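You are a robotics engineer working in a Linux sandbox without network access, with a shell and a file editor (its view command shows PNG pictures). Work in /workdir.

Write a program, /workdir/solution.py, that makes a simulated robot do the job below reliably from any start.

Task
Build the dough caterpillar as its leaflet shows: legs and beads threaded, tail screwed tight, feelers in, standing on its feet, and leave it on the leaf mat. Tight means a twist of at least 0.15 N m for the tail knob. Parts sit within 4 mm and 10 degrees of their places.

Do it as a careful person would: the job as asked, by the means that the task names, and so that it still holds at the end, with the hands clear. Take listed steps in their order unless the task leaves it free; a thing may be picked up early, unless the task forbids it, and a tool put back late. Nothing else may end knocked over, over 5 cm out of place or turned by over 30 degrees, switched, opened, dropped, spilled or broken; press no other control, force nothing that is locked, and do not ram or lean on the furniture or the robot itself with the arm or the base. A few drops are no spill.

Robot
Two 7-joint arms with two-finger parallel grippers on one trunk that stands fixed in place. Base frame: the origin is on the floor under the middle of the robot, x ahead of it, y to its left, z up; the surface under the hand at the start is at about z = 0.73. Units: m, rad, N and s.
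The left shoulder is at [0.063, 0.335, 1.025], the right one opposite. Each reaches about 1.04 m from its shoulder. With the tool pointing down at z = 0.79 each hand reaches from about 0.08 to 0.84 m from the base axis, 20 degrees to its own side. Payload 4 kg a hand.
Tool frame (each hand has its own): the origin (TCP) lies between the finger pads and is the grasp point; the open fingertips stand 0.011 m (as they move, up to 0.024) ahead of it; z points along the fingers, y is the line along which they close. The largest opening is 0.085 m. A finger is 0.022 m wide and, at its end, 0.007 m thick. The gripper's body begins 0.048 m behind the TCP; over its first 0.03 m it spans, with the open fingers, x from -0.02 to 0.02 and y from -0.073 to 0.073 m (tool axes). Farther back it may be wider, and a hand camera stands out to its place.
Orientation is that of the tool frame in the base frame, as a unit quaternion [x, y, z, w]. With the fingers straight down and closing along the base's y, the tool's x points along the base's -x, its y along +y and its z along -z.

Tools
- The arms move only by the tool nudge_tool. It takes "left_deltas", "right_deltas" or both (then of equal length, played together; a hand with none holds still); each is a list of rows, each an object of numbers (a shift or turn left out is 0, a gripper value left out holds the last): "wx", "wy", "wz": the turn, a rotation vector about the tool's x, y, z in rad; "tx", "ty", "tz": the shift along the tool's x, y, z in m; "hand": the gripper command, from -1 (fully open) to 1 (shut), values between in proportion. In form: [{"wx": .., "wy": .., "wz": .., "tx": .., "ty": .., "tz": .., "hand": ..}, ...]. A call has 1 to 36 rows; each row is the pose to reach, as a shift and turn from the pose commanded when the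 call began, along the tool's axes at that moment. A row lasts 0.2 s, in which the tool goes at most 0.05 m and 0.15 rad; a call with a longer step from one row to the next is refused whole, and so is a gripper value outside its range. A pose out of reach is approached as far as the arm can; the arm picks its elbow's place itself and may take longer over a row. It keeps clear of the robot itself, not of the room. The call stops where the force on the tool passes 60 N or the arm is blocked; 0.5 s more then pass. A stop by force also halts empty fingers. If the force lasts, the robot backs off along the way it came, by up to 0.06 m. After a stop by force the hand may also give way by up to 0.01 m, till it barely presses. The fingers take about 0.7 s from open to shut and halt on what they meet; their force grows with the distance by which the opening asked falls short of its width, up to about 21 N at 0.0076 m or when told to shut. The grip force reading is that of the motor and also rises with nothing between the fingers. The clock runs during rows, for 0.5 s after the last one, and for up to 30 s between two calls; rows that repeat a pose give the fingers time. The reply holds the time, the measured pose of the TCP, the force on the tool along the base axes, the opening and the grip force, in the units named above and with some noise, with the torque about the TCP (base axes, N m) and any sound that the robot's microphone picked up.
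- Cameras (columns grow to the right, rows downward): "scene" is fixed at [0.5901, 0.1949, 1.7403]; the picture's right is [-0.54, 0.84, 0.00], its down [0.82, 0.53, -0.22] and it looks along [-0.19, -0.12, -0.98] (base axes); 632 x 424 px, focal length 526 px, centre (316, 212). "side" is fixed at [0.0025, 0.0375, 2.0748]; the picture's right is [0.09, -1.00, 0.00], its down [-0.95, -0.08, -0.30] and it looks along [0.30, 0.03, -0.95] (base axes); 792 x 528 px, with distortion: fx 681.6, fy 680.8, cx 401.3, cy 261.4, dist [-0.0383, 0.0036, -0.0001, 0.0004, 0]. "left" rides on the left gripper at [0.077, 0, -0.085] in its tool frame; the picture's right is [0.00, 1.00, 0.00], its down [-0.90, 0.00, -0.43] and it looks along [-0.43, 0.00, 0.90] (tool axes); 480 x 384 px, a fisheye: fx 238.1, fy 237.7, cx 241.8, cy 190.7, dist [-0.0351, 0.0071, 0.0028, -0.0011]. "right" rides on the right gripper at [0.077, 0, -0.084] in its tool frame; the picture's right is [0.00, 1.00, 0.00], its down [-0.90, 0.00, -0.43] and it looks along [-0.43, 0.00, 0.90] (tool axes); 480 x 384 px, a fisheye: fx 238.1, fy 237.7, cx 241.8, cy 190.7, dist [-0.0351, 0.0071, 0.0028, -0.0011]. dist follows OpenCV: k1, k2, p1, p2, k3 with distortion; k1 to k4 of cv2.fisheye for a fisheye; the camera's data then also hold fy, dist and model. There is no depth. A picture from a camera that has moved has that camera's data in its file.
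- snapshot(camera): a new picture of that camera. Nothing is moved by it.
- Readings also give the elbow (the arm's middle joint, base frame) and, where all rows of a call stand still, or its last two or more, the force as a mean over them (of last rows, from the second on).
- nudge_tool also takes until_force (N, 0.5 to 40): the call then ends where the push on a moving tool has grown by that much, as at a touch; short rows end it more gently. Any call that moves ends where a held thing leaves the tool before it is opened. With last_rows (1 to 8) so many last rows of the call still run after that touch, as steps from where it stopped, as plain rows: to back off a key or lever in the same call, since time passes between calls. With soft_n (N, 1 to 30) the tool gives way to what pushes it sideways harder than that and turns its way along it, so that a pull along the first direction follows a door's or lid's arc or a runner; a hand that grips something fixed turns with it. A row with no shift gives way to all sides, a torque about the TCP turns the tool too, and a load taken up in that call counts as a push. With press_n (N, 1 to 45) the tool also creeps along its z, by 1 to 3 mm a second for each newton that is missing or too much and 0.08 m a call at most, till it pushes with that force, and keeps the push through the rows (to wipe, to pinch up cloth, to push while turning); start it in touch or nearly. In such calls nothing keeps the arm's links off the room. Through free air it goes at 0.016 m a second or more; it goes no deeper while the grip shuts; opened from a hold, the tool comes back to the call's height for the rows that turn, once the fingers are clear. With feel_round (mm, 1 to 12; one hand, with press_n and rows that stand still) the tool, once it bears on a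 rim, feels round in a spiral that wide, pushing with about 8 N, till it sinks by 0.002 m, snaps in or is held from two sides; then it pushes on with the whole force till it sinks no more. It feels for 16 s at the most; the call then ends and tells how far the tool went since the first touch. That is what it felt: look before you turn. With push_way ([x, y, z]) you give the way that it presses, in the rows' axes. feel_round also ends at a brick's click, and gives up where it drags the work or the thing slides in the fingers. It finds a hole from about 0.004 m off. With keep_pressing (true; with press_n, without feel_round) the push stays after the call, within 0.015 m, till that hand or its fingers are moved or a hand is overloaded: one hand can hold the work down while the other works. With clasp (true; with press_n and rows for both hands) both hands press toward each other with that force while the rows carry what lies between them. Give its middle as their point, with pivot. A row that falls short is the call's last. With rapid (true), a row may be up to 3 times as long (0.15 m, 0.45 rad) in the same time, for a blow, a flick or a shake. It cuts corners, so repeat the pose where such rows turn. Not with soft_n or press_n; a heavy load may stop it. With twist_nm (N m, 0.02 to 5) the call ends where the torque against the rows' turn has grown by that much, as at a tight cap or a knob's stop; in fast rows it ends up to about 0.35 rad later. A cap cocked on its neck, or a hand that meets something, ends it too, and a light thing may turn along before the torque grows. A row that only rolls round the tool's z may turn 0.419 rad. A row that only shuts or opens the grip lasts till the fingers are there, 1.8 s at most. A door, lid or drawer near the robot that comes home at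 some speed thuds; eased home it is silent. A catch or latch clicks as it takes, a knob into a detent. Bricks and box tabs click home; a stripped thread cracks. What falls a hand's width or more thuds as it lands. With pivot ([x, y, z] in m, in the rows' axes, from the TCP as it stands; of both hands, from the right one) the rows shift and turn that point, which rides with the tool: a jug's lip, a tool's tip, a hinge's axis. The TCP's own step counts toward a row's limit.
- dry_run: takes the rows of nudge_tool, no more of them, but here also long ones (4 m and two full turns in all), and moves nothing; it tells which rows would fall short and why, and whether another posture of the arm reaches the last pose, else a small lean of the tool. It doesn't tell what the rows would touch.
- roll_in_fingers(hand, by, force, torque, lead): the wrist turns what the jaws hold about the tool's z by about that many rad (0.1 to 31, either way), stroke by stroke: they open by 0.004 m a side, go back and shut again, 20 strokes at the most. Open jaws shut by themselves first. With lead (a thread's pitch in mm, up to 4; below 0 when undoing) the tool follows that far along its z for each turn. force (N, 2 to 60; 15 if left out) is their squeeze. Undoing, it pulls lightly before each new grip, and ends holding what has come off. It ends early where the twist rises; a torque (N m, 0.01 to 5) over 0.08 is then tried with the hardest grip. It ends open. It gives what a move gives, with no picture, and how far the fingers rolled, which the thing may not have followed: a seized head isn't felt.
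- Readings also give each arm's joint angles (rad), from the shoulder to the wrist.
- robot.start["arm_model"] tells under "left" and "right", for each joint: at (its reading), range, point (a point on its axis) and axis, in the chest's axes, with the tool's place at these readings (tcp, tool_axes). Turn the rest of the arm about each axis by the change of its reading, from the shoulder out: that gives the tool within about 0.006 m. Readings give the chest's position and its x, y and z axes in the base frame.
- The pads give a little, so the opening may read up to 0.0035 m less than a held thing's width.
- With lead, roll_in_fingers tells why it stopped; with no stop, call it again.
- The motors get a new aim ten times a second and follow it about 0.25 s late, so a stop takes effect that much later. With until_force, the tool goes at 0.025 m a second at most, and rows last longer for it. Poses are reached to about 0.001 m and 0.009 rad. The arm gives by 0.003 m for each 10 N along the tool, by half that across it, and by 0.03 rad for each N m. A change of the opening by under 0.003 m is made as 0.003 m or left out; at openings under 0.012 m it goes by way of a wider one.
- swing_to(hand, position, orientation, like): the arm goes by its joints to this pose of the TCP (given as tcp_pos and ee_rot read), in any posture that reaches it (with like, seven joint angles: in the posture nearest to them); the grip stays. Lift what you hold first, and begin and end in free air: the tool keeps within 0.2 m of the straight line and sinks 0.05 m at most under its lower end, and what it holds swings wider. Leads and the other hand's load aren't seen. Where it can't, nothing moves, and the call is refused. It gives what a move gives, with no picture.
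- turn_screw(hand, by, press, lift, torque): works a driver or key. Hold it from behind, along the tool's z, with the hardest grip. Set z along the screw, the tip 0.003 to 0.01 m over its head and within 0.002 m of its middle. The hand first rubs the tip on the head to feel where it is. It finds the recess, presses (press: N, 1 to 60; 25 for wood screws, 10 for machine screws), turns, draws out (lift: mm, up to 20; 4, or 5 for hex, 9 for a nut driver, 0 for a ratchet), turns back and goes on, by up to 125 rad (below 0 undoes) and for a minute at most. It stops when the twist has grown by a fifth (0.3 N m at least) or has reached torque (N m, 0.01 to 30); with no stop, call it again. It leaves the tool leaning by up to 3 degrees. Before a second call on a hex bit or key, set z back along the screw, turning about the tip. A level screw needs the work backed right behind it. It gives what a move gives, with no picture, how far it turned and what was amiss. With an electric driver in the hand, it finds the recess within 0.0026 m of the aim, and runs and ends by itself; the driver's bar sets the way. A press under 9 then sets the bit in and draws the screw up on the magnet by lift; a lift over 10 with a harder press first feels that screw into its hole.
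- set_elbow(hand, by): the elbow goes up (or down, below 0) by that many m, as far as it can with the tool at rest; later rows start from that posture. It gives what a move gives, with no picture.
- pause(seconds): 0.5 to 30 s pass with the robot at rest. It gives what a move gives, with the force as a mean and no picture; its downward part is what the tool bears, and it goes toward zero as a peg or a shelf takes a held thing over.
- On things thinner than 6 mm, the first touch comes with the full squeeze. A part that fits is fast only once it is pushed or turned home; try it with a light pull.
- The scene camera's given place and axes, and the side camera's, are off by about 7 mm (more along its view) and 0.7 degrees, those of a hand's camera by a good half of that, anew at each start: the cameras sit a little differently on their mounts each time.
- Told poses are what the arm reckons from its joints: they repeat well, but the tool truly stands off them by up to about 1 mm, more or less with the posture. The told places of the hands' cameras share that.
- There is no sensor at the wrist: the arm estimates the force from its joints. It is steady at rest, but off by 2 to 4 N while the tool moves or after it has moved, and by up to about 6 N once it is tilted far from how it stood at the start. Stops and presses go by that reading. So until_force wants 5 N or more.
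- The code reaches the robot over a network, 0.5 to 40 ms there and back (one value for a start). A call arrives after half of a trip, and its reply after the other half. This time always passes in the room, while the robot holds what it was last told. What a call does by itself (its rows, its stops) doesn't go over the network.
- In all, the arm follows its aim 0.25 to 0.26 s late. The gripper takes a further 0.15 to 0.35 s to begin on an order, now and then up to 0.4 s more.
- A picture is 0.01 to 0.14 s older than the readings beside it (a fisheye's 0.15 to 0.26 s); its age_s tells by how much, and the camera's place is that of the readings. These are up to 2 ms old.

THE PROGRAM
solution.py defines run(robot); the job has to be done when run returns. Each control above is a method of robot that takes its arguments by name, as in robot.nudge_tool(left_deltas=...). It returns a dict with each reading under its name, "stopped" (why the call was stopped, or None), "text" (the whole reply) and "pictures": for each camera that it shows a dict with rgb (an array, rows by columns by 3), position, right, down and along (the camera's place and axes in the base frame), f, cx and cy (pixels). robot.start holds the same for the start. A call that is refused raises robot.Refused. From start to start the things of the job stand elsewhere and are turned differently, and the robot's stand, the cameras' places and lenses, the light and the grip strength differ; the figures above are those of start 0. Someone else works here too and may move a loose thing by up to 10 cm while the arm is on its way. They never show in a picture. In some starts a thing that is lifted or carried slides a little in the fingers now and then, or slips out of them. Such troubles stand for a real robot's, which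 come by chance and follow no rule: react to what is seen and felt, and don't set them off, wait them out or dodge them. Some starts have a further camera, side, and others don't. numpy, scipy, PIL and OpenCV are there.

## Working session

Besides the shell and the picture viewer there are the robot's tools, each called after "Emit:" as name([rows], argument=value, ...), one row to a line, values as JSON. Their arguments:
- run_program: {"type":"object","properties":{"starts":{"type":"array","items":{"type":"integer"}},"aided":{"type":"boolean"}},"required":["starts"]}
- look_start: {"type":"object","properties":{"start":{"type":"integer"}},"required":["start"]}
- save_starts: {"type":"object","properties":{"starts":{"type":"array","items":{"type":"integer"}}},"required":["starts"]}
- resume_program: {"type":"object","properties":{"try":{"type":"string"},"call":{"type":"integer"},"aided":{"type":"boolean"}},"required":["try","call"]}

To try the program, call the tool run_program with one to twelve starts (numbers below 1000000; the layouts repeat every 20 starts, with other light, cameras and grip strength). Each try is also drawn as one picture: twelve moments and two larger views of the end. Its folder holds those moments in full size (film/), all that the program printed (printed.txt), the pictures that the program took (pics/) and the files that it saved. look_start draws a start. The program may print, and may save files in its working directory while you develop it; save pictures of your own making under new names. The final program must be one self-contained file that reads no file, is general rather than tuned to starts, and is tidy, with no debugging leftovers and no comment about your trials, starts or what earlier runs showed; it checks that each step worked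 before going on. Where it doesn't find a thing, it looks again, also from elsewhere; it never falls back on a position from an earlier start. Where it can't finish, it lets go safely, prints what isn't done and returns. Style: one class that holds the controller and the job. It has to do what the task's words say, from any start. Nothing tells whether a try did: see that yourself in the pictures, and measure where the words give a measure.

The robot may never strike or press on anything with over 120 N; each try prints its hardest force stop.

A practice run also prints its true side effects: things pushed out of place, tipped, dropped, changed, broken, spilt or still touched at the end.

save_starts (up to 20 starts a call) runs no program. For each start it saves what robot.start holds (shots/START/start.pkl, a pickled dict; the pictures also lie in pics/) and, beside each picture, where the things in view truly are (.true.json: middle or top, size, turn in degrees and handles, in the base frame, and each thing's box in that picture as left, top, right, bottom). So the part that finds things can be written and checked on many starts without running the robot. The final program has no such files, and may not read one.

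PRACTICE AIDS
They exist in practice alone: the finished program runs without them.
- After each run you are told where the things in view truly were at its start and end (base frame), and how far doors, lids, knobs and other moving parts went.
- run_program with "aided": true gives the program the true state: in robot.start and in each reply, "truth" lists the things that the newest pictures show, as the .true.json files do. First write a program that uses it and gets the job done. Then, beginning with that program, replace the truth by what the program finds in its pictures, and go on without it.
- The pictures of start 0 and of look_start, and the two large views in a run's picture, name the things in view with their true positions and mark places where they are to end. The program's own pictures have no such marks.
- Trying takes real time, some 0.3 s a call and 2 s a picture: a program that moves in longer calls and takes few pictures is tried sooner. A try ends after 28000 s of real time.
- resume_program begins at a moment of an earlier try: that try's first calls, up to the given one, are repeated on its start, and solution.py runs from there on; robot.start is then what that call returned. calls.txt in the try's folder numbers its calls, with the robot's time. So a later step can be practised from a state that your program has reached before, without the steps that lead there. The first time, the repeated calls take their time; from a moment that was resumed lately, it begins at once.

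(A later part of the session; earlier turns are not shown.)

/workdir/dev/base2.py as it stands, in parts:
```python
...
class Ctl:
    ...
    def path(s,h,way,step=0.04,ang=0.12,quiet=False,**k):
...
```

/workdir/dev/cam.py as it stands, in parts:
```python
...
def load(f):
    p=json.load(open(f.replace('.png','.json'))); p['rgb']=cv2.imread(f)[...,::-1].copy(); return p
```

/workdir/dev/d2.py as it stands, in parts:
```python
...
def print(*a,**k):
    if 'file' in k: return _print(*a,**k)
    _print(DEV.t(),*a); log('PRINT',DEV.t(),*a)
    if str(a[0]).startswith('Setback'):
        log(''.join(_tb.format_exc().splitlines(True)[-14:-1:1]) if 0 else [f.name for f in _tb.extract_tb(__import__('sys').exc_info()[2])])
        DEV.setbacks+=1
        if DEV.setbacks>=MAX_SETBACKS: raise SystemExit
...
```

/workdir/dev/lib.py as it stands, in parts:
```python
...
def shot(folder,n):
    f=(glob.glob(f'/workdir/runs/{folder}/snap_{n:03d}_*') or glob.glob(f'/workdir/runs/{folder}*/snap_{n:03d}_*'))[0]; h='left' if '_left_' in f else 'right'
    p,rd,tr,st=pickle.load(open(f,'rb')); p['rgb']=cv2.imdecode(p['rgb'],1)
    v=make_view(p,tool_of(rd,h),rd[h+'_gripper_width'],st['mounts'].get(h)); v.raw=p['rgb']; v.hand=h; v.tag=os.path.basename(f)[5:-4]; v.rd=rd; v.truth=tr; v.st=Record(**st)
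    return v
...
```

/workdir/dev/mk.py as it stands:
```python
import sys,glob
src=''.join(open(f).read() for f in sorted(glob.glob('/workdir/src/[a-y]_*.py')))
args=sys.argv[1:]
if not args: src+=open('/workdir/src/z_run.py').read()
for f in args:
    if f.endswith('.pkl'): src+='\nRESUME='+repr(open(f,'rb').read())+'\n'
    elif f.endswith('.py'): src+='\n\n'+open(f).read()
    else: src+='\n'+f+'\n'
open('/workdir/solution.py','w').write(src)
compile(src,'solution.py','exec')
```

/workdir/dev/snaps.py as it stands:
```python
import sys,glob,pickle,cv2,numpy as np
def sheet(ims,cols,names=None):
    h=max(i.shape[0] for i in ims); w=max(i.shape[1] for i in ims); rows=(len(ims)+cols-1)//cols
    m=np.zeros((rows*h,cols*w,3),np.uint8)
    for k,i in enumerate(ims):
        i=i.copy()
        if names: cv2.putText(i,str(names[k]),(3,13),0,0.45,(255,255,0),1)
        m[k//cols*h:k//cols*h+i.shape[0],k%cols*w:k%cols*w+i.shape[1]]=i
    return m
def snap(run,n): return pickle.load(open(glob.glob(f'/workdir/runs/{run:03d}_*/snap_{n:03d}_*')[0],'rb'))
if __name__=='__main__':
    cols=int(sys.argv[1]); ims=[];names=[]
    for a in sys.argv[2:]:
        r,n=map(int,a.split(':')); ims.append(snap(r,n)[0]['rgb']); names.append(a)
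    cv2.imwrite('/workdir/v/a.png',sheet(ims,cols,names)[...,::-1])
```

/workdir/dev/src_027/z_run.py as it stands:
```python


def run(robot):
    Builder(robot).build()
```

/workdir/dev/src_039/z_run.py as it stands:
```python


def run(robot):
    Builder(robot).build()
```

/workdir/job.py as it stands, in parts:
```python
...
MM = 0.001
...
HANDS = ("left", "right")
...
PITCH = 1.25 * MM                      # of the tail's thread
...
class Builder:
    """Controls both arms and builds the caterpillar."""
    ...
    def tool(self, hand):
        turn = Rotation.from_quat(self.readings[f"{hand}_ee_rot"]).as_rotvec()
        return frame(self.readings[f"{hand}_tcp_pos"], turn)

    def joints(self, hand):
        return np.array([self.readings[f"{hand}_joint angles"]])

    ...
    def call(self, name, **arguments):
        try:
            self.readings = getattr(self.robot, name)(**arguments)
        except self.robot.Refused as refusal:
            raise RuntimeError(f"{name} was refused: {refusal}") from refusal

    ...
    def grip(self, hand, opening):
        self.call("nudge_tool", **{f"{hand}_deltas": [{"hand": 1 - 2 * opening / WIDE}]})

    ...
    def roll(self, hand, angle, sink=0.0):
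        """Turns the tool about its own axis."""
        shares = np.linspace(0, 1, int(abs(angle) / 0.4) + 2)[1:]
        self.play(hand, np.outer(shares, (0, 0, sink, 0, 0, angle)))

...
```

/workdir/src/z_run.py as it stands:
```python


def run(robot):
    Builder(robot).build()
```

Emit:
resume_program(try="040_start6", call=487)

```text
start 6: the program ran to its end; ended at 947 s after 186 calls; force stops 0; side effects: grub head broken; grub head is still touched; picture: runs/046_start6/film.png
truly, at the start (base frame, m): leaf mat top [0.535, 0.04, 0.732], turned -90.0 degrees; caterpillar head middle [0.518, -0.014, 0.864], turned -14.0 degrees; leg piece middle [0.326, 0.087, 0.735], turned -14.0 degrees; dough bead middle [0.334, -0.011, 0.748], turned 102.0 degrees; dough bead middle [0.453, 0.339, 0.748], turned 71.0 degrees; leg piece middle [0.356, -0.237, 0.735], turned 53.0 degrees; dough bead middle [0.311, -0.083, 0.748], turned 80.0 degrees; dough bead middle [0.333, 0.171, 0.748], turned 84.0 degrees; leg piece middle [0.346, 0.301, 0.735], turned -171.0 degrees; dough bead middle [0.485, -0.216, 0.748], turned 77.0 degrees; feeler middle [0.566, 0.348, 0.765], turned 78.0 degrees; feeler middle [0.556, 0.301, 0.765], turned 78.0 degrees; tail knob middle [0.557, -0.234, 0.747], turned -82.0 degrees; door lever middle [0.089, 0.522, 1.021], turned to -0.0 degrees (shut 0.0, open 40.0); feeler block middle [0.561, 0.324, 0.741], turned -102.0 degrees
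truly, at the end (base frame, m): leaf mat top [0.535, 0.04, 0.732], turned -90.0 degrees; caterpillar head middle [0.491, 0.103, 0.864], turned -29.0 degrees; leg piece middle [0.5, 0.098, 0.779], turned -29.0 degrees; dough bead middle [0.491, 0.101, 0.919], turned 41.0 degrees; dough bead middle [0.492, 0.101, 0.965], turned 39.0 degrees; leg piece middle [0.5, 0.097, 0.942], turned -36.0 degrees; dough bead middle [0.492, 0.101, 0.884], turned 15.0 degrees; dough bead middle [0.491, 0.103, 0.802], turned 28.0 degrees; leg piece middle [0.5, 0.097, 0.861], turned -34.0 degrees; dough bead middle [0.491, 0.101, 0.838], turned 75.0 degrees; feeler middle [0.566, 0.348, 0.765], turned 78.0 degrees; feeler middle [0.556, 0.301, 0.765], turned 78.0 degrees; tail knob middle [0.491, 0.103, 1.0], turned -171.0 degrees; feeler block middle [0.561, 0.324, 0.741], turned -102.0 degrees; dough caterpillar leaflet middle [0.766, 0.027, 0.863], turned -90.0 degrees
truly, parts that move: door lever turns from 0 (shut) to 40 (open) degrees: -0 at the start, -0 to -0 on the way, -0 at the end
11.84:0.02,-0.19,14 11.92:0.03,-0.20,14 12.00:0.04,-0.24,14 12.08:0.03,-0.28,15 12.16:0.07,-0.22,14 12.24:0.19,-0.41,15 12.32:0.36,-0.59,15 12.35:0.35,-0.59,15 12.37:0.30,-0.57,15 12.40:0.32,-0.56,15 12.42:0.28,-0.55,14 12.45:0.28,-0.51,16 12.47:0.28,-0.49,15 12.50:0.19,-0.46,15 12.52:0.16,-0.37,14 12.55:0.18,-0.37,14 12.57:0.23,-0.41,14 12.60:0.26,-0.53,14 12.62:0.25,-0.43,14 12.65:0.30,-0.46,14 12.67:0.24,-0.36,14 12.70:0.25,-0.40,15 12.72:0.34,-0.43,14 12.75:0.32,-0.39,14 12.77:0.37,-0.56,14 12.80:0.49,-0.65,15 12.82:0.51,-0.67,14 hold:0.48,-0.66,14 hold:0.41,-0.63,15 hold:0.35,-0.51,14 open:0.09,-0.09,26 open:0.09,-0.09,26
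```

Emit:
resume_program(try="040_start11", call=530)

```text
start 11: the program ran to its end; ended at 1000 s after 177 calls; force stops 0; side effects: grub head is still touched; picture: runs/047_start11/film.png
truly, at the start (base frame, m): leaf mat top [0.535, 0.04, 0.732], turned -90.0 degrees; caterpillar head middle [0.489, 0.009, 0.864], turned -15.0 degrees; leg piece middle [0.346, 0.099, 0.735], turned -34.0 degrees; dough bead middle [0.365, -0.009, 0.748], turned 80.0 degrees; dough bead middle [0.466, 0.312, 0.748], turned 71.0 degrees; leg piece middle [0.371, -0.189, 0.735], turned 37.0 degrees; dough bead middle [0.372, -0.089, 0.748], turned 100.0 degrees; dough bead middle [0.334, 0.204, 0.748], turned 69.0 degrees; leg piece middle [0.336, 0.33, 0.735], turned 172.0 degrees; dough bead middle [0.483, -0.26, 0.748], turned 59.0 degrees; feeler middle [0.572, 0.332, 0.765], turned 119.0 degrees; feeler middle [0.595, 0.29, 0.765], turned 119.0 degrees; tail knob middle [0.579, -0.233, 0.747], turned -91.0 degrees; feeler block middle [0.584, 0.311, 0.741], turned -61.0 degrees; door lever middle [0.089, 0.522, 1.021], turned to -0.0 degrees (shut 0.0, open 40.0); dough caterpillar leaflet middle [0.767, -0.067, 0.863], turned -88.0 degrees
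truly, at the end (base frame, m): leaf mat top [0.535, 0.04, 0.732], turned -90.0 degrees; caterpillar head middle [0.49, 0.101, 0.864], turned -1.0 degrees; leg piece middle [0.5, 0.1, 0.779], turned -2.0 degrees; dough bead middle [0.491, 0.099, 0.92], turned 70.0 degrees; dough bead middle [0.491, 0.099, 0.965], turned 63.0 degrees; leg piece middle [0.5, 0.099, 0.861], turned -5.0 degrees; dough bead middle [0.49, 0.099, 0.884], turned 64.0 degrees; dough bead middle [0.491, 0.101, 0.802], turned 68.0 degrees; leg piece middle [0.5, 0.099, 0.942], turned -8.0 degrees; dough bead middle [0.49, 0.099, 0.838], turned -97.0 degrees; feeler middle [0.572, 0.332, 0.765], turned 119.0 degrees; feeler middle [0.595, 0.29, 0.765], turned 119.0 degrees; tail knob middle [0.49, 0.1, 1.0], turned -101.0 degrees; feeler block middle [0.584, 0.311, 0.741], turned -61.0 degrees; dough caterpillar leaflet middle [0.767, -0.067, 0.863], turned -88.0 degrees
truly, parts that move: door lever turns from 0 (shut) to 40 (open) degrees: -0 at the start, -0 to -0 on the way, -0 at the end
11.12:-0.06,0.13,18 11.20:0.02,0.04,18 11.28:0.08,-0.06,18 11.36:0.08,-0.07,17 11.44:-0.02,0.01,22 11.52:0.06,0.09,22 11.60:0.21,-0.13,20 11.63:0.25,-0.21,20 11.65:0.25,-0.19,20 11.68:0.22,-0.17,19 11.70:0.21,-0.18,20 11.73:0.23,-0.20,20 11.75:0.09,-0.18,20 11.78:0.17,-0.18,20 11.80:0.22,-0.15,20 11.83:0.06,-0.12,20 11.85:0.01,-0.14,20 11.88:0.01,-0.10,20 11.90:0.10,-0.11,20 11.93:0.18,-0.08,20 11.95:0.03,-0.08,20 11.98:0.02,-0.03,20 12.00:-0.01,-0.03,20 12.03:0.10,-0.07,20 12.05:0.02,-0.11,20 12.08:0.09,-0.09,14 12.10:0.06,0.04,20 hold:0.10,-0.17,22 hold:0.09,-0.13,22 hold:-0.04,0.12,22 open:-0.05,0.14,22 open:-0.04,0.14,22
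```

```bash
cd /workdir; cat runs/046_start6/log.txt; echo; cat runs/047_start11/log.txt
```

```text
start:-0.01,-0.21,20 0.08:0.06,-0.20,20 0.16:0.07,-0.21,20 0.24:0.09,-0.21,20 0.32:0.00,-0.21,20 0.40:0.08,-0.19,20 0.48:0.14,-0.21,20 0.56:0.10,-0.22,20 0.64:0.10,-0.24,20 0.72:0.03,-0.23,20 0.80:0.06,-0.25,20 0.88:0.04,-0.22,20 0.96:0.04,-0.21,20 1.04:0.09,-0.20,20 1.12:0.13,-0.23,20 1.20:0.09,-0.23,20 1.28:0.07,-0.21,20 1.36:0.00,-0.22,20 1.44:0.04,-0.21,20 1.52:0.07,-0.20,20 1.60:0.12,-0.24,20 1.68:0.03,-0.22,20 1.76:0.10,-0.20,20 1.84:0.05,-0.23,20 1.92:0.11,-0.22,20 2.00:0.14,-0.19,19 2.08:0.12,-0.22,20 2.16:0.06,-0.22,20 2.24:0.06,-0.22,20 2.32:0.13,-0.22,20 2.40:0.11,-0.21,20 2.48:0.10,-0.19,20 2.56:0.05,-0.20,20 2.64:0.10,-0.21,20 2.72:0.14,-0.22,19 2.80:0.12,-0.21,20 2.88:0.16,-0.22,20 2.96:0.12,-0.22,20 3.04:0.13,-0.23,19 3.12:0.15,-0.23,20 3.20:0.15,-0.23,20 3.28:0.17,-0.22,19 3.36:0.10,-0.22,20 3.44:0.07,-0.21,20 3.52:0.14,-0.23,20 3.60:0.07,-0.24,20 3.68:0.06,-0.21,20 3.76:0.04,-0.18,20 3.84:0.05,-0.13,20 3.92:0.00,-0.17,20 4.00:0.04,-0.15,20 4.08:0.05,-0.17,20 4.16:0.08,-0.18,20 4.24:-0.05,-0.04,20 4.32:-0.04,-0.03,20 4.40:0.01,-0.09,20 4.48:0.01,-0.18,20 open:0.11,-0.06,19 regrip:0.07,-0.07,20 4.56:0.10,-0.08,20 4.64:0.14,-0.05,19 4.72:0.14,-0.07,20 4.80:0.04,-0.07,19 4.88:0.17,-0.09,20 4.96:0.08,-0.07,20 5.04:0.06,-0.05,20 5.12:0.01,-0.09,20 5.20:0.04,-0.07,20 5.28:0.02,-0.07,20 5.36:0.07,-0.07,20 5.44:0.09,-0.09,20 5.52:0.05,-0.09,20 5.60:-0.03,-0.07,20 5.68:0.01,-0.05,20 5.76:0.04,-0.09,20 5.84:0.02,-0.08,19 5.92:0.08,-0.07,20 6.00:0.07,-0.09,19 6.08:0.06,-0.10,20 6.16:0.08,-0.07,20 6.24:0.01,-0.06,19 6.32:0.06,-0.09,19 6.40:0.06,-0.09,20 6.48:0.09,-0.09,20 6.56:-0.01,-0.10,20 6.64:0.00,-0.11,20 6.72:-0.05,-0.08,20 6.80:-0.01,-0.10,19 6.88:0.00,-0.10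,20 6.96:0.03,-0.09,20 7.04:-0.01,-0.07,20 7.12:0.06,-0.09,20 7.20:0.09,-0.10,19 7.28:0.18,-0.10,20 7.36:0.18,-0.07,19 7.44:0.07,-0.07,20 7.52:0.06,-0.07,20 7.60:0.07,-0.07,20 7.68:0.01,-0.05,20 7.76:-0.01,-0.05,19 7.84:0.05,-0.05,20 7.92:0.05,0.00,20 8.00:0.08,-0.12,20 8.08:0.05,-0.11,19 8.16:0.00,-0.08,20 8.24:-0.01,-0.08,20 8.32:0.01,-0.12,20 8.40:0.04,-0.07,20 8.48:0.08,-0.14,20 8.56:0.03,-0.08,20 8.64:0.04,-0.10,20 8.72:-0.02,-0.03,20 8.80:0.07,0.10,20 8.88:-0.03,0.00,20 8.96:-0.02,-0.02,20 9.04:0.01,0.01,20 open:-0.02,0.05,20 regrip:0.09,-0.02,20 9.12:0.08,0.00,20 9.20:0.20,-0.05,20 9.28:0.22,-0.11,24 9.36:0.03,-0.11,13 9.44:0.07,-0.15,15 9.52:0.01,-0.14,14 9.60:-0.01,-0.12,14 9.68:0.10,-0.04,15 9.76:0.20,-0.04,14 9.84:0.18,-0.19,14 9.92:0.13,-0.20,14 10.00:0.13,-0.20,14 10.08:0.12,-0.22,15 10.16:0.13,-0.15,15 10.24:0.11,-0.20,15 10.32:0.16,-0.29,15 10.40:0.18,-0.32,14 10.48:0.16,-0.32,14 10.56:0.00,-0.24,14 10.64:0.04,-0.28,15 10.72:0.11,-0.17,15 10.80:0.09,-0.23,14 10.88:0.16,-0.14,14 10.96:0.20,-0.22,14 11.04:0.23,-0.13,15 11.12:0.17,-0.21,15 11.20:0.14,-0.20,14 11.28:0.05,-0.29,15 11.36:0.08,-0.28,15 11.44:0.06,-0.27,15 11.52:0.03,-0.16,15 11.60:0.09,-0.15,14 11.68:0.07,-0.15,14 11.76:0.09,-0.22,14 11.84:0.02,-0.19,14 11.92:0.03,-0.20,14 12.00:0.04,-0.24,14 12.08:0.03,-0.28,15 12.16:0.07,-0.22,14 12.24:0.19,-0.41,15 12.32:0.36,-0.59,15 12.35:0.35,-0.59,15 12.37:0.30,-0.57,15 12.40:0.32,-0.56,15 12.42:0.28,-0.55,14 12.45:0.28,-0.51,16 12.47:0.28,-0.49,15 12.50:0.19,-0.46,15 12.52:0.16,-0.37,14 12.55:0.18,-0.37,14 12.57:0.23,-0.41,14 12.60:0.26,-0.53,14 12.62:0.25,-0.43,14 12.65:0.30,-0.46,14 12.67:0.24,-0.36,14 12.70:0.25,-0.40,15 12.72:0.34,-0.43,14 12.75:0.32,-0.39,14 12.77:0.37,-0.56,14 12.80:0.49,-0.65,15 12.82:0.51,-0.67,14 hold:0.48,-0.66,14 hold:0.41,-0.63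,15 hold:0.35,-0.51,14 open:0.09,-0.09,26 open:0.09,-0.09,26

start:0.04,0.07,19 0.08:-0.11,0.06,19 0.16:-0.16,0.03,19 0.24:0.02,0.03,20 0.32:-0.02,0.04,19 0.40:-0.12,0.04,19 0.48:0.02,0.05,19 0.56:-0.03,0.03,19 0.64:-0.02,0.03,20 0.72:-0.09,0.04,20 0.80:-0.02,0.04,19 0.88:0.07,0.05,19 0.96:0.08,0.02,19 1.04:-0.05,0.02,19 1.12:-0.03,0.04,19 1.20:-0.05,0.07,19 1.28:-0.02,0.02,19 1.36:-0.08,0.03,20 1.44:-0.06,0.03,19 1.52:0.03,0.03,19 1.60:-0.03,0.04,19 1.68:0.04,0.03,19 1.76:-0.06,0.05,19 1.84:-0.07,0.05,19 1.92:-0.07,0.05,19 2.00:0.02,0.07,19 2.08:0.00,0.03,19 2.16:0.00,0.04,19 2.24:-0.16,0.05,19 2.32:-0.01,0.07,19 2.40:0.01,0.03,19 2.48:0.02,0.02,19 2.56:-0.03,0.05,19 2.64:0.00,0.05,19 2.72:-0.06,0.07,19 2.80:-0.06,0.06,19 2.88:-0.07,0.03,19 2.96:-0.01,0.06,19 3.04:0.03,0.05,19 3.12:-0.08,0.04,20 3.20:-0.02,0.03,19 3.28:0.01,0.05,19 3.36:0.02,0.04,19 3.44:-0.07,0.03,20 3.52:0.05,0.03,19 3.60:-0.04,0.05,19 3.68:-0.17,0.07,20 3.76:0.11,0.03,19 3.84:0.10,0.06,19 3.92:-0.08,0.04,19 4.00:0.02,0.04,19 4.08:-0.02,0.04,20 4.16:-0.21,0.05,20 4.24:-0.03,0.05,19 4.32:-0.07,0.04,19 4.40:0.02,0.06,19 4.48:-0.05,0.07,19 open:-0.06,0.09,19 regrip:-0.01,0.10,19 4.56:-0.09,0.04,19 4.64:0.02,0.05,19 4.72:0.03,0.04,18 4.80:0.00,0.05,19 4.88:-0.13,0.02,19 4.96:-0.07,0.03,20 5.04:-0.05,0.04,19 5.12:0.04,0.08,19 5.20:0.03,0.04,19 5.28:0.03,0.08,20 5.36:0.06,0.04,20 5.44:-0.07,0.06,19 5.52:-0.05,0.07,19 5.60:-0.05,0.03,19 5.68:-0.07,0.04,19 5.76:-0.06,0.08,19 5.84:0.00,0.05,19 5.92:-0.09,0.04,19 6.00:-0.04,0.04,19 6.08:0.08,0.02,20 6.16:-0.08,0.04,19 6.24:-0.09,0.04,19 6.32:-0.03,0.03,19 6.40:-0.05,0.04,19 6.48:-0.04,0.03,20 6.56:0.06,0.03,19 6.64:-0.01,0.03,20 6.72:-0.08,0.04,19 6.80:-0.02,0.04,20 6.88:0.01,0.03,20 6.96:-0.06,0.04,19 7.04:0.04,0.03,19 7.12:0.06,0.05,20 7.20:0.00,0.04,20 7.28:-0.18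,0.09,19 7.36:0.00,0.04,19 7.44:0.00,0.02,19 7.52:0.02,0.03,19 7.60:-0.14,0.03,19 7.68:-0.03,0.03,19 7.76:-0.07,0.05,19 7.84:0.00,0.07,19 7.92:-0.06,0.05,19 8.00:0.06,0.04,19 8.08:0.04,0.04,19 8.16:-0.09,0.08,20 8.24:-0.01,0.02,19 8.32:-0.02,0.05,19 8.40:0.01,0.04,19 8.48:0.06,0.04,19 8.56:-0.02,0.05,19 8.64:0.00,0.04,20 8.72:-0.07,0.05,19 8.80:-0.03,0.05,19 8.88:-0.17,0.04,19 8.96:-0.01,0.09,19 9.04:0.01,0.02,19 open:-0.03,0.09,19 regrip:-0.02,0.07,19 9.12:-0.09,0.03,18 9.20:-0.03,0.07,19 9.28:-0.02,0.03,19 9.36:-0.01,0.02,19 9.44:0.04,0.03,19 9.52:-0.13,0.04,19 9.60:0.01,0.03,19 9.68:-0.09,0.03,19 9.76:0.11,0.01,19 9.84:0.07,0.04,20 9.92:0.02,0.02,20 10.00:-0.04,0.02,19 10.08:-0.09,0.04,19 10.16:0.24,-0.13,22 10.24:-0.08,0.03,22 10.32:-0.03,0.14,18 10.40:-0.04,0.11,18 10.48:0.02,0.09,18 10.56:-0.01,0.12,18 10.64:0.06,0.06,18 10.72:0.04,0.08,18 10.80:-0.03,0.08,18 10.88:0.05,0.06,18 10.96:-0.11,0.08,18 11.04:0.01,0.11,18 11.12:-0.06,0.13,18 11.20:0.02,0.04,18 11.28:0.08,-0.06,18 11.36:0.08,-0.07,17 11.44:-0.02,0.01,22 11.52:0.06,0.09,22 11.60:0.21,-0.13,20 11.63:0.25,-0.21,20 11.65:0.25,-0.19,20 11.68:0.22,-0.17,19 11.70:0.21,-0.18,20 11.73:0.23,-0.20,20 11.75:0.09,-0.18,20 11.78:0.17,-0.18,20 11.80:0.22,-0.15,20 11.83:0.06,-0.12,20 11.85:0.01,-0.14,20 11.88:0.01,-0.10,20 11.90:0.10,-0.11,20 11.93:0.18,-0.08,20 11.95:0.03,-0.08,20 11.98:0.02,-0.03,20 12.00:-0.01,-0.03,20 12.03:0.10,-0.07,20 12.05:0.02,-0.11,20 12.08:0.09,-0.09,14 12.10:0.06,0.04,20 hold:0.10,-0.17,22 hold:0.09,-0.13,22 hold:-0.04,0.12,22 open:-0.05,0.14,22 open:-0.04,0.14,22
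```

```bash
cd /workdir; head -3 runs/046_start6/calls.txt; wc -l runs/046_start6/calls.txt; awk 'NR>=600 && NR<=616' runs/046_start6/calls.txt; python3 - <<'E'
exec(open('dev/lib.py').read())
v=shot('040_start6',97)
for t in v.truth:
    if t['name'] in('tail knob','caterpillar head','leg piece'): print(t)
E
cat > solution.py <<'E'
def run(robot):
    print(robot.start["text"])
E
```

```text
1 1.3 s nudge_tool
2 2.2 s nudge_tool
3 5.3 s nudge_tool
673 runs/046_start6/calls.txt
600 881.3 s nudge_tool
601 882.1 s nudge_tool
602 882.8 s nudge_tool
603 883.6 s nudge_tool
604 884.3 s nudge_tool
605 886.4 s nudge_tool
606 891.4 s nudge_tool
607 893.0 s nudge_tool
608 893.7 s nudge_tool
609 894.5 s nudge_tool
610 895.2 s nudge_tool
611 896.6 s nudge_tool
612 898.0 s nudge_tool
613 898.8 s nudge_tool
614 899.5 s nudge_tool
615 900.2 s nudge_tool
616 900.9 s nudge_tool
{'name': 'caterpillar head', 'centre': [0.492, 0.102, 0.864], 'size': [0.054, 0.054, 0.265], 'yaw': -30.0, 'tilt': 0, 'foot_top_z': [0.732, 0.997]}
{'name': 'leg piece', 'centre': [0.501, 0.098, 0.779], 'size': [0.048, 0.058, 0.01], 'yaw': -29.0, 'tilt': 0, 'foot_top_z': [0.774, 0.784]}
{'name': 'leg piece', 'centre': [0.501, 0.098, 0.943], 'size': [0.048, 0.058, 0.01], 'yaw': -30.0, 'tilt': 0, 'foot_top_z': [0.938, 0.948]}
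{'name': 'leg piece', 'centre': [0.501, 0.098, 0.861], 'size': [0.048, 0.058, 0.01], 'yaw': -30.0, 'tilt': 0, 'foot_top_z': [0.856, 0.866]}
{'name': 'tail knob', 'centre': [0.492, 0.102, 1.0], 'size': [0.032, 0.032, 0.034], 'yaw': -37.0, 'tilt': 0, 'foot_top_z': [0.984, 1.017]}
```

Emit:
resume_program(try="046_start6", call=613)

```text
start 6: the program ran to its end; ended at 899 s after 0 calls; force stops 0; side effects: grub head broken; grub head is still touched; grub tail is still touched; picture: runs/048_start6/film.png
truly, at the start (base frame, m): leaf mat top [0.535, 0.04, 0.732], turned -90.0 degrees; caterpillar head middle [0.518, -0.014, 0.864], turned -14.0 degrees; leg piece middle [0.326, 0.087, 0.735], turned -14.0 degrees; dough bead middle [0.334, -0.011, 0.748], turned 102.0 degrees; dough bead middle [0.453, 0.339, 0.748], turned 71.0 degrees; leg piece middle [0.356, -0.237, 0.735], turned 53.0 degrees; dough bead middle [0.311, -0.083, 0.748], turned 80.0 degrees; dough bead middle [0.333, 0.171, 0.748], turned 84.0 degrees; leg piece middle [0.346, 0.301, 0.735], turned -171.0 degrees; dough bead middle [0.485, -0.216, 0.748], turned 77.0 degrees; feeler middle [0.566, 0.348, 0.765], turned 78.0 degrees; feeler middle [0.556, 0.301, 0.765], turned 78.0 degrees; tail knob middle [0.557, -0.234, 0.747], turned -82.0 degrees; door lever middle [0.089, 0.522, 1.021], turned to -0.0 degrees (shut 0.0, open 40.0); feeler block middle [0.561, 0.324, 0.741], turned -102.0 degrees
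truly, at the end (base frame, m): leaf mat top [0.535, 0.04, 0.732], turned -90.0 degrees; caterpillar head middle [0.492, 0.103, 0.865], turned 0.0 degrees; leg piece middle [0.502, 0.103, 0.779], turned 0.0 degrees; dough bead middle [0.492, 0.101, 0.92], turned 71.0 degrees; dough bead middle [0.492, 0.102, 0.965], turned 67.0 degrees; leg piece middle [0.502, 0.101, 0.943], turned -6.0 degrees; dough bead middle [0.493, 0.102, 0.884], turned 45.0 degrees; dough bead middle [0.492, 0.103, 0.802], turned 57.0 degrees; leg piece middle [0.502, 0.102, 0.861], turned -4.0 degrees; dough bead middle [0.492, 0.101, 0.838], turned 105.0 degrees; feeler middle [0.566, 0.348, 0.765], turned 78.0 degrees; feeler middle [0.556, 0.301, 0.765], turned 78.0 degrees; tail knob middle [0.491, 0.103, 1.0], turned 11.0 degrees; feeler block middle [0.561, 0.324, 0.741], turned -102.0 degrees; dough caterpillar leaflet middle [0.766, 0.027, 0.863], turned -90.0 degrees
truly, parts that move: door lever turns from 0 (shut) to 40 (open) degrees: -0 at the start, -0 to -0 on the way, -0 at the end
t: 898.8
left_tcp_pos: [0.4848, 0.1008, 0.7608]
left_ee_rot: [-0.117, 0.899, 0.053, 0.418]
left_contact_force: [-1.1, -0.2, 0.3]
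left_wrist_torque: [0.16, -0.36, -0.14]
left_gripper_width: 0.0483
left_finger_force: 14.5
left_joint angles: [1.1, 0.939, 0.173, 2.176, 1.899, 0.726, -0.023]
left_elbow: [0.219, 0.0291, 1.2729]
right_tcp_pos: [0.4912, 0.1033, 1.0128]
right_ee_rot: [0.258, 0.966, -0.002, 0.0]
right_contact_force: [-0.4, 0.4, -1.7]
right_wrist_torque: [-0.02, -0.04, 0.01]
right_gripper_width: 0.0315
right_finger_force: 40.4
right_joint angles: [0.531, 0.892, -0.815, 0.764, 0.604, 1.656, 1.559]
right_elbow: [0.344, -0.1723, 1.293]
right joints allow a turn about the tool's z of: [4.887, -1.571]
chest position: [0.0003, -0.0, 1.0249]
chest axes: [[1.0, 0.0, -0.0001], [0.0, 1.0, 0.0], [0.0001, 0.0, 1.0]]
```

Emit:
resume_program(try="046_start6", call=611)

```text
start 6: the program ran to its end; ended at 897 s after 0 calls; force stops 0; side effects: grub head broken; grub head is still touched; grub tail is still touched; picture: runs/049_start6/film.png
truly, at the start (base frame, m): leaf mat top [0.535, 0.04, 0.732], turned -90.0 degrees; caterpillar head middle [0.518, -0.014, 0.864], turned -14.0 degrees; leg piece middle [0.326, 0.087, 0.735], turned -14.0 degrees; dough bead middle [0.334, -0.011, 0.748], turned 102.0 degrees; dough bead middle [0.453, 0.339, 0.748], turned 71.0 degrees; leg piece middle [0.356, -0.237, 0.735], turned 53.0 degrees; dough bead middle [0.311, -0.083, 0.748], turned 80.0 degrees; dough bead middle [0.333, 0.171, 0.748], turned 84.0 degrees; leg piece middle [0.346, 0.301, 0.735], turned -171.0 degrees; dough bead middle [0.485, -0.216, 0.748], turned 77.0 degrees; feeler middle [0.566, 0.348, 0.765], turned 78.0 degrees; feeler middle [0.556, 0.301, 0.765], turned 78.0 degrees; tail knob middle [0.557, -0.234, 0.747], turned -82.0 degrees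; door lever middle [0.089, 0.522, 1.021], turned to -0.0 degrees (shut 0.0, open 40.0); feeler block middle [0.561, 0.324, 0.741], turned -102.0 degrees
truly, at the end (base frame, m): leaf mat top [0.535, 0.04, 0.732], turned -90.0 degrees; caterpillar head middle [0.492, 0.102, 0.864], turned 0.0 degrees; leg piece middle [0.502, 0.103, 0.779], turned 0.0 degrees; dough bead middle [0.492, 0.101, 0.919], turned 71.0 degrees; dough bead middle [0.493, 0.101, 0.965], turned 67.0 degrees; leg piece middle [0.502, 0.101, 0.942], turned -6.0 degrees; dough bead middle [0.493, 0.101, 0.883], turned 45.0 degrees; dough bead middle [0.492, 0.103, 0.802], turned 57.0 degrees; leg piece middle [0.502, 0.101, 0.86], turned -4.0 degrees; dough bead middle [0.492, 0.101, 0.837], turned 105.0 degrees; feeler middle [0.566, 0.348, 0.765], turned 78.0 degrees; feeler middle [0.556, 0.301, 0.765], turned 78.0 degrees; tail knob middle [0.492, 0.102, 1.0], turned 20.0 degrees; feeler block middle [0.561, 0.324, 0.741], turned -102.0 degrees; dough caterpillar leaflet middle [0.766, 0.027, 0.863], turned -90.0 degrees
truly, parts that move: door lever turns from 0 (shut) to 40 (open) degrees: -0 at the start, -0 to -0 on the way, -0 at the end
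t: 896.6
left_tcp_pos: [0.4846, 0.1002, 0.7606]
left_ee_rot: [-0.117, 0.9, 0.053, 0.417]
left_contact_force: [-1.8, -1.3, -0.6]
left_wrist_torque: [0.17, -0.32, -0.11]
left_gripper_width: 0.0481
left_finger_force: 12.9
left_joint angles: [1.101, 0.937, 0.173, 2.175, 1.895, 0.724, -0.019]
left_elbow: [0.219, 0.0291, 1.2729]
right_tcp_pos: [0.4919, 0.1029, 1.0126]
right_ee_rot: [0.182, 0.983, -0.002, -0.001]
right_contact_force: [-0.3, 0.6, 0.4]
right_wrist_torque: [-0.08, -0.01, 0.03]
right_gripper_width: 0.0315
right_finger_force: 40.4
right_joint angles: [0.525, 0.901, -0.843, 0.759, 0.628, 1.667, 1.707]
right_elbow: [0.347, -0.1733, 1.29]
right joints allow a turn about the tool's z of: [5.061, -1.396]
chest position: [0.0002, -0.0, 1.0249]
chest axes: [[1.0, 0.0, 0.0], [0.0, 1.0, 0.0], [0.0, 0.0, 1.0]]
```

```bash
cd /workdir; ls runs | sed -n 28,75p | paste -sd' '; for f in dev/x38.py dev/x39.py; do echo "== $f"; cat $f | cut -c1-220; done; for r in 038_start12 038_start13 039_start10 039_start13; do echo "== $r"; cat runs/$r/printed.txt | cut -c1-250 | head -24; done
```

```text
021_start4 022_start1 023_start1 024_start0 024_start1 024_start2 024_start4 025_start1 026_start4 027_start0 027_start1 027_start2 027_start3 027_start5 027_start6 027_start7 027_start8 028_start8 029_start10 029_start11 029_start12 029_start13 029_start14 029_start2 029_start3 029_start6 029_start7 029_start9 030_start1 030_start11 031_start1 031_start11 032_start11 032_start13 032_start2 033_start11 033_start13 034_start11 035_start11 035_start13 036_start11 036_start13 036_start2 036_start9 037_start13 037_start9 038_start12 038_start13
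== dev/x38.py
def run(robot):
    global DEV
    DEV=b=Dev(robot); b.setbacks=0; b.truth=None
    b.survey(); hand='left'
    b.face_head(hand)
    grasp = placed(b.work_spot(), origin(b.body)) @ HEAD_GRIPS[hand]
    b.move(hand, grasp @ frame((0, 0, -0.04)), speed=0.1)
    b.ease_in(hand, grasp)
    for ask in (50,49,48,47,46):
        out=[]
        for k in range(10):
            b.grip(hand,[0.085,0.07,0.062][k%3])
            t=b.readings['t']; Builder.grip(b,hand,ask*MM); r=b.readings
            out.append(f"{r['left_gripper_width']*1000:.1f}:{r['left_finger_force']:.1f}({r['t']-t:.1f})")
        _print(ask,' '.join(out))
    b.rest()
== dev/x39.py
def run(robot):
    global DEV
    DEV=b=Dev(robot); b.setbacks=0; b.truth=None
    b.survey(); hand='left'
    grip=upright((0,0,0),-np.pi/2)@aim((ROD_TIP+0.006)*UP,0)
    over = moved(grip, 0.04 * UP)
    b.travel(hand, b.body @ over); b.grip(hand,0.04)
    b.find_top([b.look(hand)])
    b.move(hand, b.body @ over); b.ease_in(hand, b.body @ grip)
    for ask in (3,2.5,2,3.5,4):
        out=[]
        for k in range(10):
            b.grip(hand,[0.04,0.03,0.02][k%3])
            t=b.readings['t']; Builder.grip(b,hand,ask*MM); r=b.readings; b.call('pause',seconds=1); r2=b.readings
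            out.append(f"{r['left_gripper_width']*1000:.1f}:{r['left_finger_force']:.1f}/{r2['left_finger_force']:.1f}({r['t']-t:.1f})")
        _print(ask,' '.join(out))
    b.rest()
== 038_start12
50 52.7:6.6(1.3) 52.7:7.4(1.2) 52.4:7.2(1.1) 52.4:7.5(1.3) 52.4:7.2(1.1) 52.4:7.7(1.4) 52.4:8.2(1.3) 52.4:8.0(1.1) 52.4:7.8(1.1) 52.4:8.0(1.3)
49 52.0:10.2(1.3) 52.0:10.6(1.6) 52.0:10.9(1.7) 52.4:10.0(1.5) 52.0:11.6(1.4) 52.0:10.8(1.8) 52.0:10.2(1.3) 52.0:10.6(1.1) 52.0:10.5(1.6) 52.0:10.0(1.3)
48 51.7:11.3(1.3) 51.7:11.6(1.2) 51.7:11.7(1.1) 51.7:11.3(1.1) 51.7:11.8(1.3) 51.7:11.6(1.2) 51.7:10.8(1.3) 51.7:11.9(1.3) 51.7:12.0(1.1) 51.7:11.4(1.4)
47 51.3:14.4(1.3) 51.3:15.2(1.1) 50.7:14.5(1.8) 51.3:13.2(1.3) 50.7:14.5(1.7) 50.7:14.3(1.8) 50.7:12.4(1.3) 50.7:11.7(1.8) 50.7:12.1(1.8) 50.7:11.9(1.3)
46 50.3:14.0(1.5) 50.0:14.5(1.2) 50.0:15.5(1.3) 50.0:13.1(1.3) 50.0:15.1(1.1) 50.0:15.0(1.9) 50.0:12.2(1.3) 50.0:12.2(2.0) 50.0:11.7(1.7) 50.0:12.5(1.3)
== 038_start13
50 50.0:32.7(1.2) 50.8:0.8(1.3) 50.4:1.5(1.1) 50.8:0.9(1.3) 50.8:0.5(1.1) 50.4:1.7(1.1) 50.8:1.0(1.3) 50.8:0.8(1.3) 50.4:1.5(1.1) 50.8:0.8(1.3)
49 49.6:5.8(1.5) 49.2:5.4(1.1) 50.0:3.2(1.1) 48.0:24.7(1.3) 49.2:1.5(1.3) 49.6:1.1(1.2) 49.6:1.0(1.3) 50.0:0.6(1.1) 49.2:1.6(1.1) 49.6:1.2(1.3)
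48 48.8:3.2(2.1) 48.8:3.0(1.1) 50.8:0.1(1.8) 48.8:1.4(1.3) 48.4:2.1(1.3) 47.6:6.6(1.1) 48.8:2.7(2.1) 47.6:5.2(1.3) 46.0:32.0(1.1) 48.8:0.9(1.3)
47 54.0:2.3(2.0) 48.0:4.9(1.3) 48.0:4.9(1.0) 47.6:6.0(1.1) 47.6:4.9(1.1) 47.6:5.7(1.3) 47.6:5.4(1.5) 46.4:25.8(1.1) 50.4:0.1(2.0) 49.6:0.0(1.9)
46 47.2:4.8(2.2) 46.7:3.4(1.3) 44.8:26.4(1.1) 44.8:30.3(1.6) 46.7:3.6(1.1) 46.7:3.8(1.1) 44.4:31.2(1.3) 46.7:3.2(1.1) 46.7:4.0(1.1) 50.0:0.1(2.1)
== 039_start10
3 6.7:25.8/26.1(1.1) 7.1:28.2/27.9(2.0) 7.1:29.0/29.5(1.1) 7.1:28.6/28.6(1.9) 6.7:30.1/29.3(2.0) 6.7:29.6/29.6(1.9) 6.7:30.2/29.3(2.1) 6.7:29.4/29.3(1.7) 6.7:29.8/29.6(1.8) 6.7:29.7/29.5(1.9)
2.5 6.7:30.0/30.2(2.0) 6.7:29.4/29.4(1.8) 6.7:29.8/29.8(1.8) 6.7:29.4/29.9(1.8) 6.7:29.9/29.8(1.8) 6.7:30.0/30.2(1.7) 6.7:29.6/29.7(1.8) 6.7:29.3/29.6(1.8) 6.7:29.4/29.3(1.3) 6.7:29.4/30.0(1.9)
2 7.1:28.7/28.6(1.8) 7.1:29.5/29.7(1.8) 7.1:29.3/28.9(1.1) 7.1:28.8/28.9(1.8) 7.1:28.7/28.2(1.3) 7.1:27.4/27.4(1.2) 7.1:26.8/27.0(1.4) 7.1:27.4/27.5(1.4) 7.1:26.3/26.8(1.2) 7.1:26.2/26.6(1.3)
3.5 7.1:29.2/29.0(1.9) 7.1:29.3/28.5(1.9) 7.1:28.9/28.3(1.2) 6.7:26.8/26.8(1.9) 7.1:14.4/14.3(1.5) 6.7:29.6/28.1(1.1) 7.1:14.4/14.0(1.3) 6.7:28.7/28.6(1.9) 7.1:13.8/14.1(1.2) 7.1:28.7/28.6(1.9)
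4 7.1:26.5/26.7(1.6) 7.1:26.3/26.3(1.4) 6.7:27.3/27.9(1.4) 7.1:26.7/26.7(1.5) 6.7:27.2/27.5(1.5) 7.1:26.6/26.3(1.3) 7.1:27.7/26.9(1.1) 6.7:27.8/27.7(1.5) 7.1:26.3/25.9(1.3) 7.1:27.8/26.8(1.8)
== 039_start13
3 6.4:33.2/33.3(1.7) 6.4:38.9/38.6(2.1) 6.0:39.9/40.4(1.1) 6.0:40.9/41.2(1.8) 6.0:40.5/40.8(1.9) 5.6:40.5/40.6(1.3) 5.6:40.9/40.3(1.8) 5.6:40.2/40.3(1.9) 6.0:40.9/40.9(1.1) 6.0:40.8/40.9(1.8)
2.5 5.6:40.5/40.2(1.8) 6.0:40.3/40.7(1.8) 6.0:40.0/40.7(1.1) 6.0:40.8/39.9(1.7) 5.6:40.2/40.2(1.8) 5.6:40.5/40.4(1.3) 5.6:40.2/41.0(1.7) 6.0:40.7/40.5(1.7) 6.0:41.0/41.0(1.1) 6.0:40.1/41.0(1.8)
2 6.0:39.9/40.4(1.5) 6.0:39.4/39.5(1.3) 5.6:40.1/40.4(1.3) 5.6:40.6/40.5(1.5) 5.6:40.0/40.2(1.3) 5.6:40.5/40.1(1.5) 5.6:40.0/40.6(1.5) 6.0:40.1/40.3(1.5) 6.0:40.2/40.2(1.3) 6.0:39.4/39.4(1.5)
3.5 5.6:40.2/40.4(1.3) 5.6:40.7/40.5(1.5) 5.6:40.5/40.0(1.3) 5.6:40.1/40.1(1.3) 5.6:40.3/40.1(1.1) 5.6:40.7/40.4(1.2) 6.0:39.1/39.4(1.5) 6.0:39.1/39.4(1.5) 6.0:39.2/38.8(1.1) 5.6:40.5/40.1(1.6)
4 5.6:40.3/40.1(1.5) 5.6:40.3/40.5(1.1) 5.6:40.6/40.1(1.3) 5.6:40.3/40.6(1.5) 5.6:40.7/40.5(1.5) 5.6:40.5/40.1(1.3) 6.0:39.5/39.7(1.7) 6.0:39.2/39.4(1.1) 6.0:38.4/38.9(1.3) 5.6:40.0/40.8(1.4)
```

```bash
cd /workdir; cat > dev/x43.py <<'E'
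def run(robot):
    b=Builder.__new__(Builder); b.robot=robot; b.readings=robot.start; b.resting=set()
    b.aims={h:b.tool(h) for h in HANDS}
    out=[]
    def rd(tag):
        r=b.readings
        out.append(f"{tag} t{r['t']} R {r['right_tcp_pos']} {r['right_contact_force']} {r['right_wrist_torque']} q7 {r['right_joint angles'][6]} L {r['left_tcp_pos']} {r['left_contact_force']} {r['left_wrist_torque']} w {r['left_gripper_width']} {r['left_finger_force']} {r['stopped'] or ''}")
        return -r['left_wrist_torque'][2]
    b.call('pause',seconds=1); tw=[rd('start')]
    total=0; h='right'; seat=None
    while total<14:
        rise=tw[-1]-min(tw[-4:])
        if rise>0.25: break
        step=0.08
        if b.joints(h)[0,6]-step<-2.3:
            b.grip(h,0.042); rd('open'); b.roll(h,b.joints(h)[0,6]-2.3); b.grip(h,0); tw=[rd('regrip')]; continue
        b.roll(h,step,step*PITCH/2/np.pi); total+=step
        tw.append(rd(f'{total:.2f}'))
    b.grip(h,0.042); rd('open'); b.call('pause',seconds=1); rd('open')
    open('log.txt','w').write('\n'.join(out)+'\n')
E
python3 dev/mk.py dev/x43.py
```

```text
(no output)
```

Emit:
resume_program(try="040_start6", call=487)

```text
start 6: the program ran to its end; ended at 886 s after 115 calls; force stops 0; side effects: grub head is still touched; picture: runs/050_start6/film.png
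truly, at the start (base frame, m): leaf mat top [0.535, 0.04, 0.732], turned -90.0 degrees; caterpillar head middle [0.518, -0.014, 0.864], turned -14.0 degrees; leg piece middle [0.326, 0.087, 0.735], turned -14.0 degrees; dough bead middle [0.334, -0.011, 0.748], turned 102.0 degrees; dough bead middle [0.453, 0.339, 0.748], turned 71.0 degrees; leg piece middle [0.356, -0.237, 0.735], turned 53.0 degrees; dough bead middle [0.311, -0.083, 0.748], turned 80.0 degrees; dough bead middle [0.333, 0.171, 0.748], turned 84.0 degrees; leg piece middle [0.346, 0.301, 0.735], turned -171.0 degrees; dough bead middle [0.485, -0.216, 0.748], turned 77.0 degrees; feeler middle [0.566, 0.348, 0.765], turned 78.0 degrees; feeler middle [0.556, 0.301, 0.765], turned 78.0 degrees; tail knob middle [0.557, -0.234, 0.747], turned -82.0 degrees; door lever middle [0.089, 0.522, 1.021], turned to -0.0 degrees (shut 0.0, open 40.0); feeler block middle [0.561, 0.324, 0.741], turned -102.0 degrees
truly, at the end (base frame, m): leaf mat top [0.535, 0.04, 0.732], turned -90.0 degrees; caterpillar head middle [0.492, 0.102, 0.864], turned 0.0 degrees; leg piece middle [0.502, 0.103, 0.779], turned 1.0 degrees; dough bead middle [0.492, 0.101, 0.919], turned 73.0 degrees; dough bead middle [0.492, 0.101, 0.965], turned 69.0 degrees; leg piece middle [0.502, 0.101, 0.942], turned -5.0 degrees; dough bead middle [0.493, 0.101, 0.883], turned 46.0 degrees; dough bead middle [0.491, 0.103, 0.801], turned 58.0 degrees; leg piece middle [0.502, 0.101, 0.86], turned -3.0 degrees; dough bead middle [0.492, 0.101, 0.837], turned 106.0 degrees; feeler middle [0.566, 0.348, 0.765], turned 78.0 degrees; feeler middle [0.556, 0.301, 0.765], turned 78.0 degrees; tail knob middle [0.492, 0.102, 1.0],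 turned 52.0 degrees; feeler block middle [0.561, 0.324, 0.741], turned -102.0 degrees; dough caterpillar leaflet middle [0.766, 0.027, 0.863], turned -90.0 degrees
truly, parts that move: door lever turns from 0 (shut) to 40 (open) degrees: -0 at the start, -0 to -0 on the way, -0 at the end
```

```bash
cd /workdir; d=$(ls -d runs/050*); awk 'NR==1 || NR%20==0 || NR>108' $d/log.txt | sed 's/, / /g' | cut -c1-200
```

```text
start t791.8 R [0.4914 0.1032 1.0139] [0.1 0.3 2.1] [-0.01 -0.06 -0.01] q7 1.953 L [0.4843 0.1002 0.7606] [-3.0 0.8 -2.1] [0.0 -0.61 -0.21] w 0.0496 19.7 
1.52 t805.5 R [0.4916 0.103 1.0135] [0.2 -0.1 1.4] [0.02 0.0 0.07] q7 0.534 L [0.4843 0.1002 0.7607] [-2.6 1.2 -2.0] [0.0 -0.58 -0.2] w 0.0496 19.6 
3.12 t820.1 R [0.4913 0.1032 1.0131] [-0.4 0.5 0.1] [0.05 -0.08 0.15] q7 -0.967 L [0.4844 0.1002 0.7607] [-2.3 0.7 -1.6] [0.09 -0.54 -0.23] w 0.0496 19.7 
4.56 t842.3 R [0.4915 0.103 1.0136] [-0.1 0.6 0.9] [-0.07 -0.02 0.1] q7 1.934 L [0.4843 0.1002 0.7606] [-2.6 -0.1 -1.6] [0.12 -0.46 -0.08] w 0.0496 19.8 
6.16 t857.1 R [0.4912 0.1029 1.0132] [-0.5 0.1 1.5] [0.03 0.07 0.09] q7 0.424 L [0.4844 0.1002 0.7606] [-2.2 0.1 -2.1] [0.1 -0.52 -0.07] w 0.0496 19.9 
7.76 t872.0 R [0.4914 0.1029 1.0131] [0.2 0.3 1.4] [-0.08 0.07 0.04] q7 -1.063 L [0.4844 0.1002 0.7606] [-2.3 -0.4 -2.5] [0.16 -0.58 -0.1] w 0.0496 19.6 
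8.48 t879.5 R [0.4917 0.1036 1.0129] [0.6 0.7 -0.7] [-0.05 0.02 -0.04] q7 -1.738 L [0.4843 0.1003 0.761] [-2.7 0.2 0.1] [0.17 -0.47 -0.04] w 0.0496 19.9 
8.56 t880.2 R [0.4919 0.1035 1.0129] [-0.8 -0.4 -1.7] [0.21 -0.19 -0.02] q7 -1.813 L [0.4843 0.1003 0.761] [-2.9 1.0 0.3] [0.0 -0.51 -0.19] w 0.0496 19.9 
8.64 t881.2 R [0.4915 0.1034 1.0127] [0.2 0.5 -2.6] [0.05 -0.03 -0.06] q7 -1.892 L [0.4842 0.1002 0.7608] [-2.5 1.1 -0.6] [-0.02 -0.6 -0.22] w 0.0496 19.4 
8.72 t881.9 R [0.4915 0.1036 1.013] [0.2 1.9 -1.4] [-0.17 0.02 0.05] q7 -1.962 L [0.4843 0.1003 0.7611] [-2.8 1.8 0.0] [-0.11 -0.57 -0.31] w 0.0496 19.2 
open t884.2 R [0.4918 0.1036 1.012] [0.9 2.1 1.1] [-0.23 0.11 0.06] q7 -1.962 L [0.4842 0.1002 0.7606] [-3.2 2.4 -1.5] [-0.15 -0.52 -0.36] w 0.0496 19.5 
open t885.7 R [0.4918 0.1036 1.012] [0.9 2.1 1.2] [-0.23 0.13 0.06] q7 -1.962 L [0.4842 0.1002 0.7606] [-3.2 2.4 -1.6] [-0.14 -0.53 -0.34] w 0.0496 19.9 
```

```bash
cd /workdir; python3 - <<'E'
import glob,pickle,os
for d in sorted(glob.glob('runs/0[2-4]*')):
    fs=sorted(glob.glob(d+'/snap_*take_knob-lay_down*'))
    if not fs: continue
    k=int(os.path.basename(fs[0])[5:8])
    for f in sorted(glob.glob(d+'/snap_*'))[max(0,k-3):k+1]:
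        x=pickle.load(open(f,'rb')); tr=x[2]
        if not tr: continue
        o=[(t['name'][:4],t['centre'][2],t['yaw']) for t in tr if t['name'] in('caterpillar head','leg piece','tail knob')]
        if len(o)>=5: print(d,os.path.basename(f)[:28],sorted(o,key=lambda o:(o[0],o[1]))); break
E
```

```text
runs/040_start10 snap_104_left_face_head-find [('cate', 0.864, 4.0), ('leg ', 0.779, 4.0), ('leg ', 0.861, 3.0), ('leg ', 0.943, -1.0), ('tail', 1.0, 177.0)]
runs/040_start11 snap_105_left_face_head-find [('cate', 0.864, 1.0), ('leg ', 0.779, 0.0), ('leg ', 0.861, -1.0), ('leg ', 0.943, -3.0), ('tail', 1.0, -143.0)]
runs/040_start13 snap_102_left_face_head-find [('cate', 0.864, -14.0), ('leg ', 0.779, -15.0), ('leg ', 0.861, -14.0), ('leg ', 0.943, -14.0), ('tail', 1.0, 161.0)]
runs/040_start8 snap_097_left_face_head-find [('cate', 0.864, -13.0), ('leg ', 0.779, -13.0), ('leg ', 0.861, -14.0), ('leg ', 0.943, -13.0), ('tail', 1.0, -51.0)]
```

```bash
cd /workdir; cat > dev/x43.py <<'E'
def run(robot):
    b=Builder.__new__(Builder); b.robot=robot; b.readings=robot.start; b.resting=set()
    b.aims={h:b.tool(h) for h in HANDS}
    f=open('log.txt','w')
    def rd(tag,look=False):
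        r=b.readings; s=''
        if look:
            tr=robot.snapshot(camera='left')['truth']
            s=' '.join(f"{t['name'][:1]}{t['centre'][2]*1000:.0f}:{t['yaw']:.0f}" for t in sorted(tr,key=lambda t:t.get('centre',[0,0,0])[2]) if 'centre' in t and abs(t['centre'][0]-.495)<.02 and abs(t['centre'][1]-.1)<.02 and (t['centre'][2]>0.93 or 'head' in t['name']))
        snd=[l for l in r['text'].split('\n') if 'heard' in l]
        print(f"{tag} z {r['right_tcp_pos'][2]} Fz {r['right_contact_force'][2]} T {r['right_wrist_torque'][2]} | {r['left_contact_force'][2]} {r['left_wrist_torque'][2]} w {r['left_gripper_width']} {r['left_finger_force']} {s} {r['stopped'] or ''} {snd or ''}",file=f,flush=True)
    b.grip('left',0); rd('start',True)
    total=0; h='right'; n=0
    while total<15.5:
        step=0.4 if total<6.7 else 0.08
        if b.joints(h)[0,6]-step<-2.3 or (abs(total-6.8)<0.01 and n==0):
            n+=total>6
            b.grip(h,0.042); rd('open'); b.roll(h,b.joints(h)[0,6]-2.3); b.grip(h,0); rd('regrip',True); continue
        b.roll(h,step,step*1.5*MM/2/np.pi); total+=step
        rd(f'{total:.2f}',total>7.5 and round(total/0.08)%2==0)
    b.grip(h,0.042); rd('open',True)
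E
python3 dev/mk.py dev/x43.py
```

```text
(no output)
```

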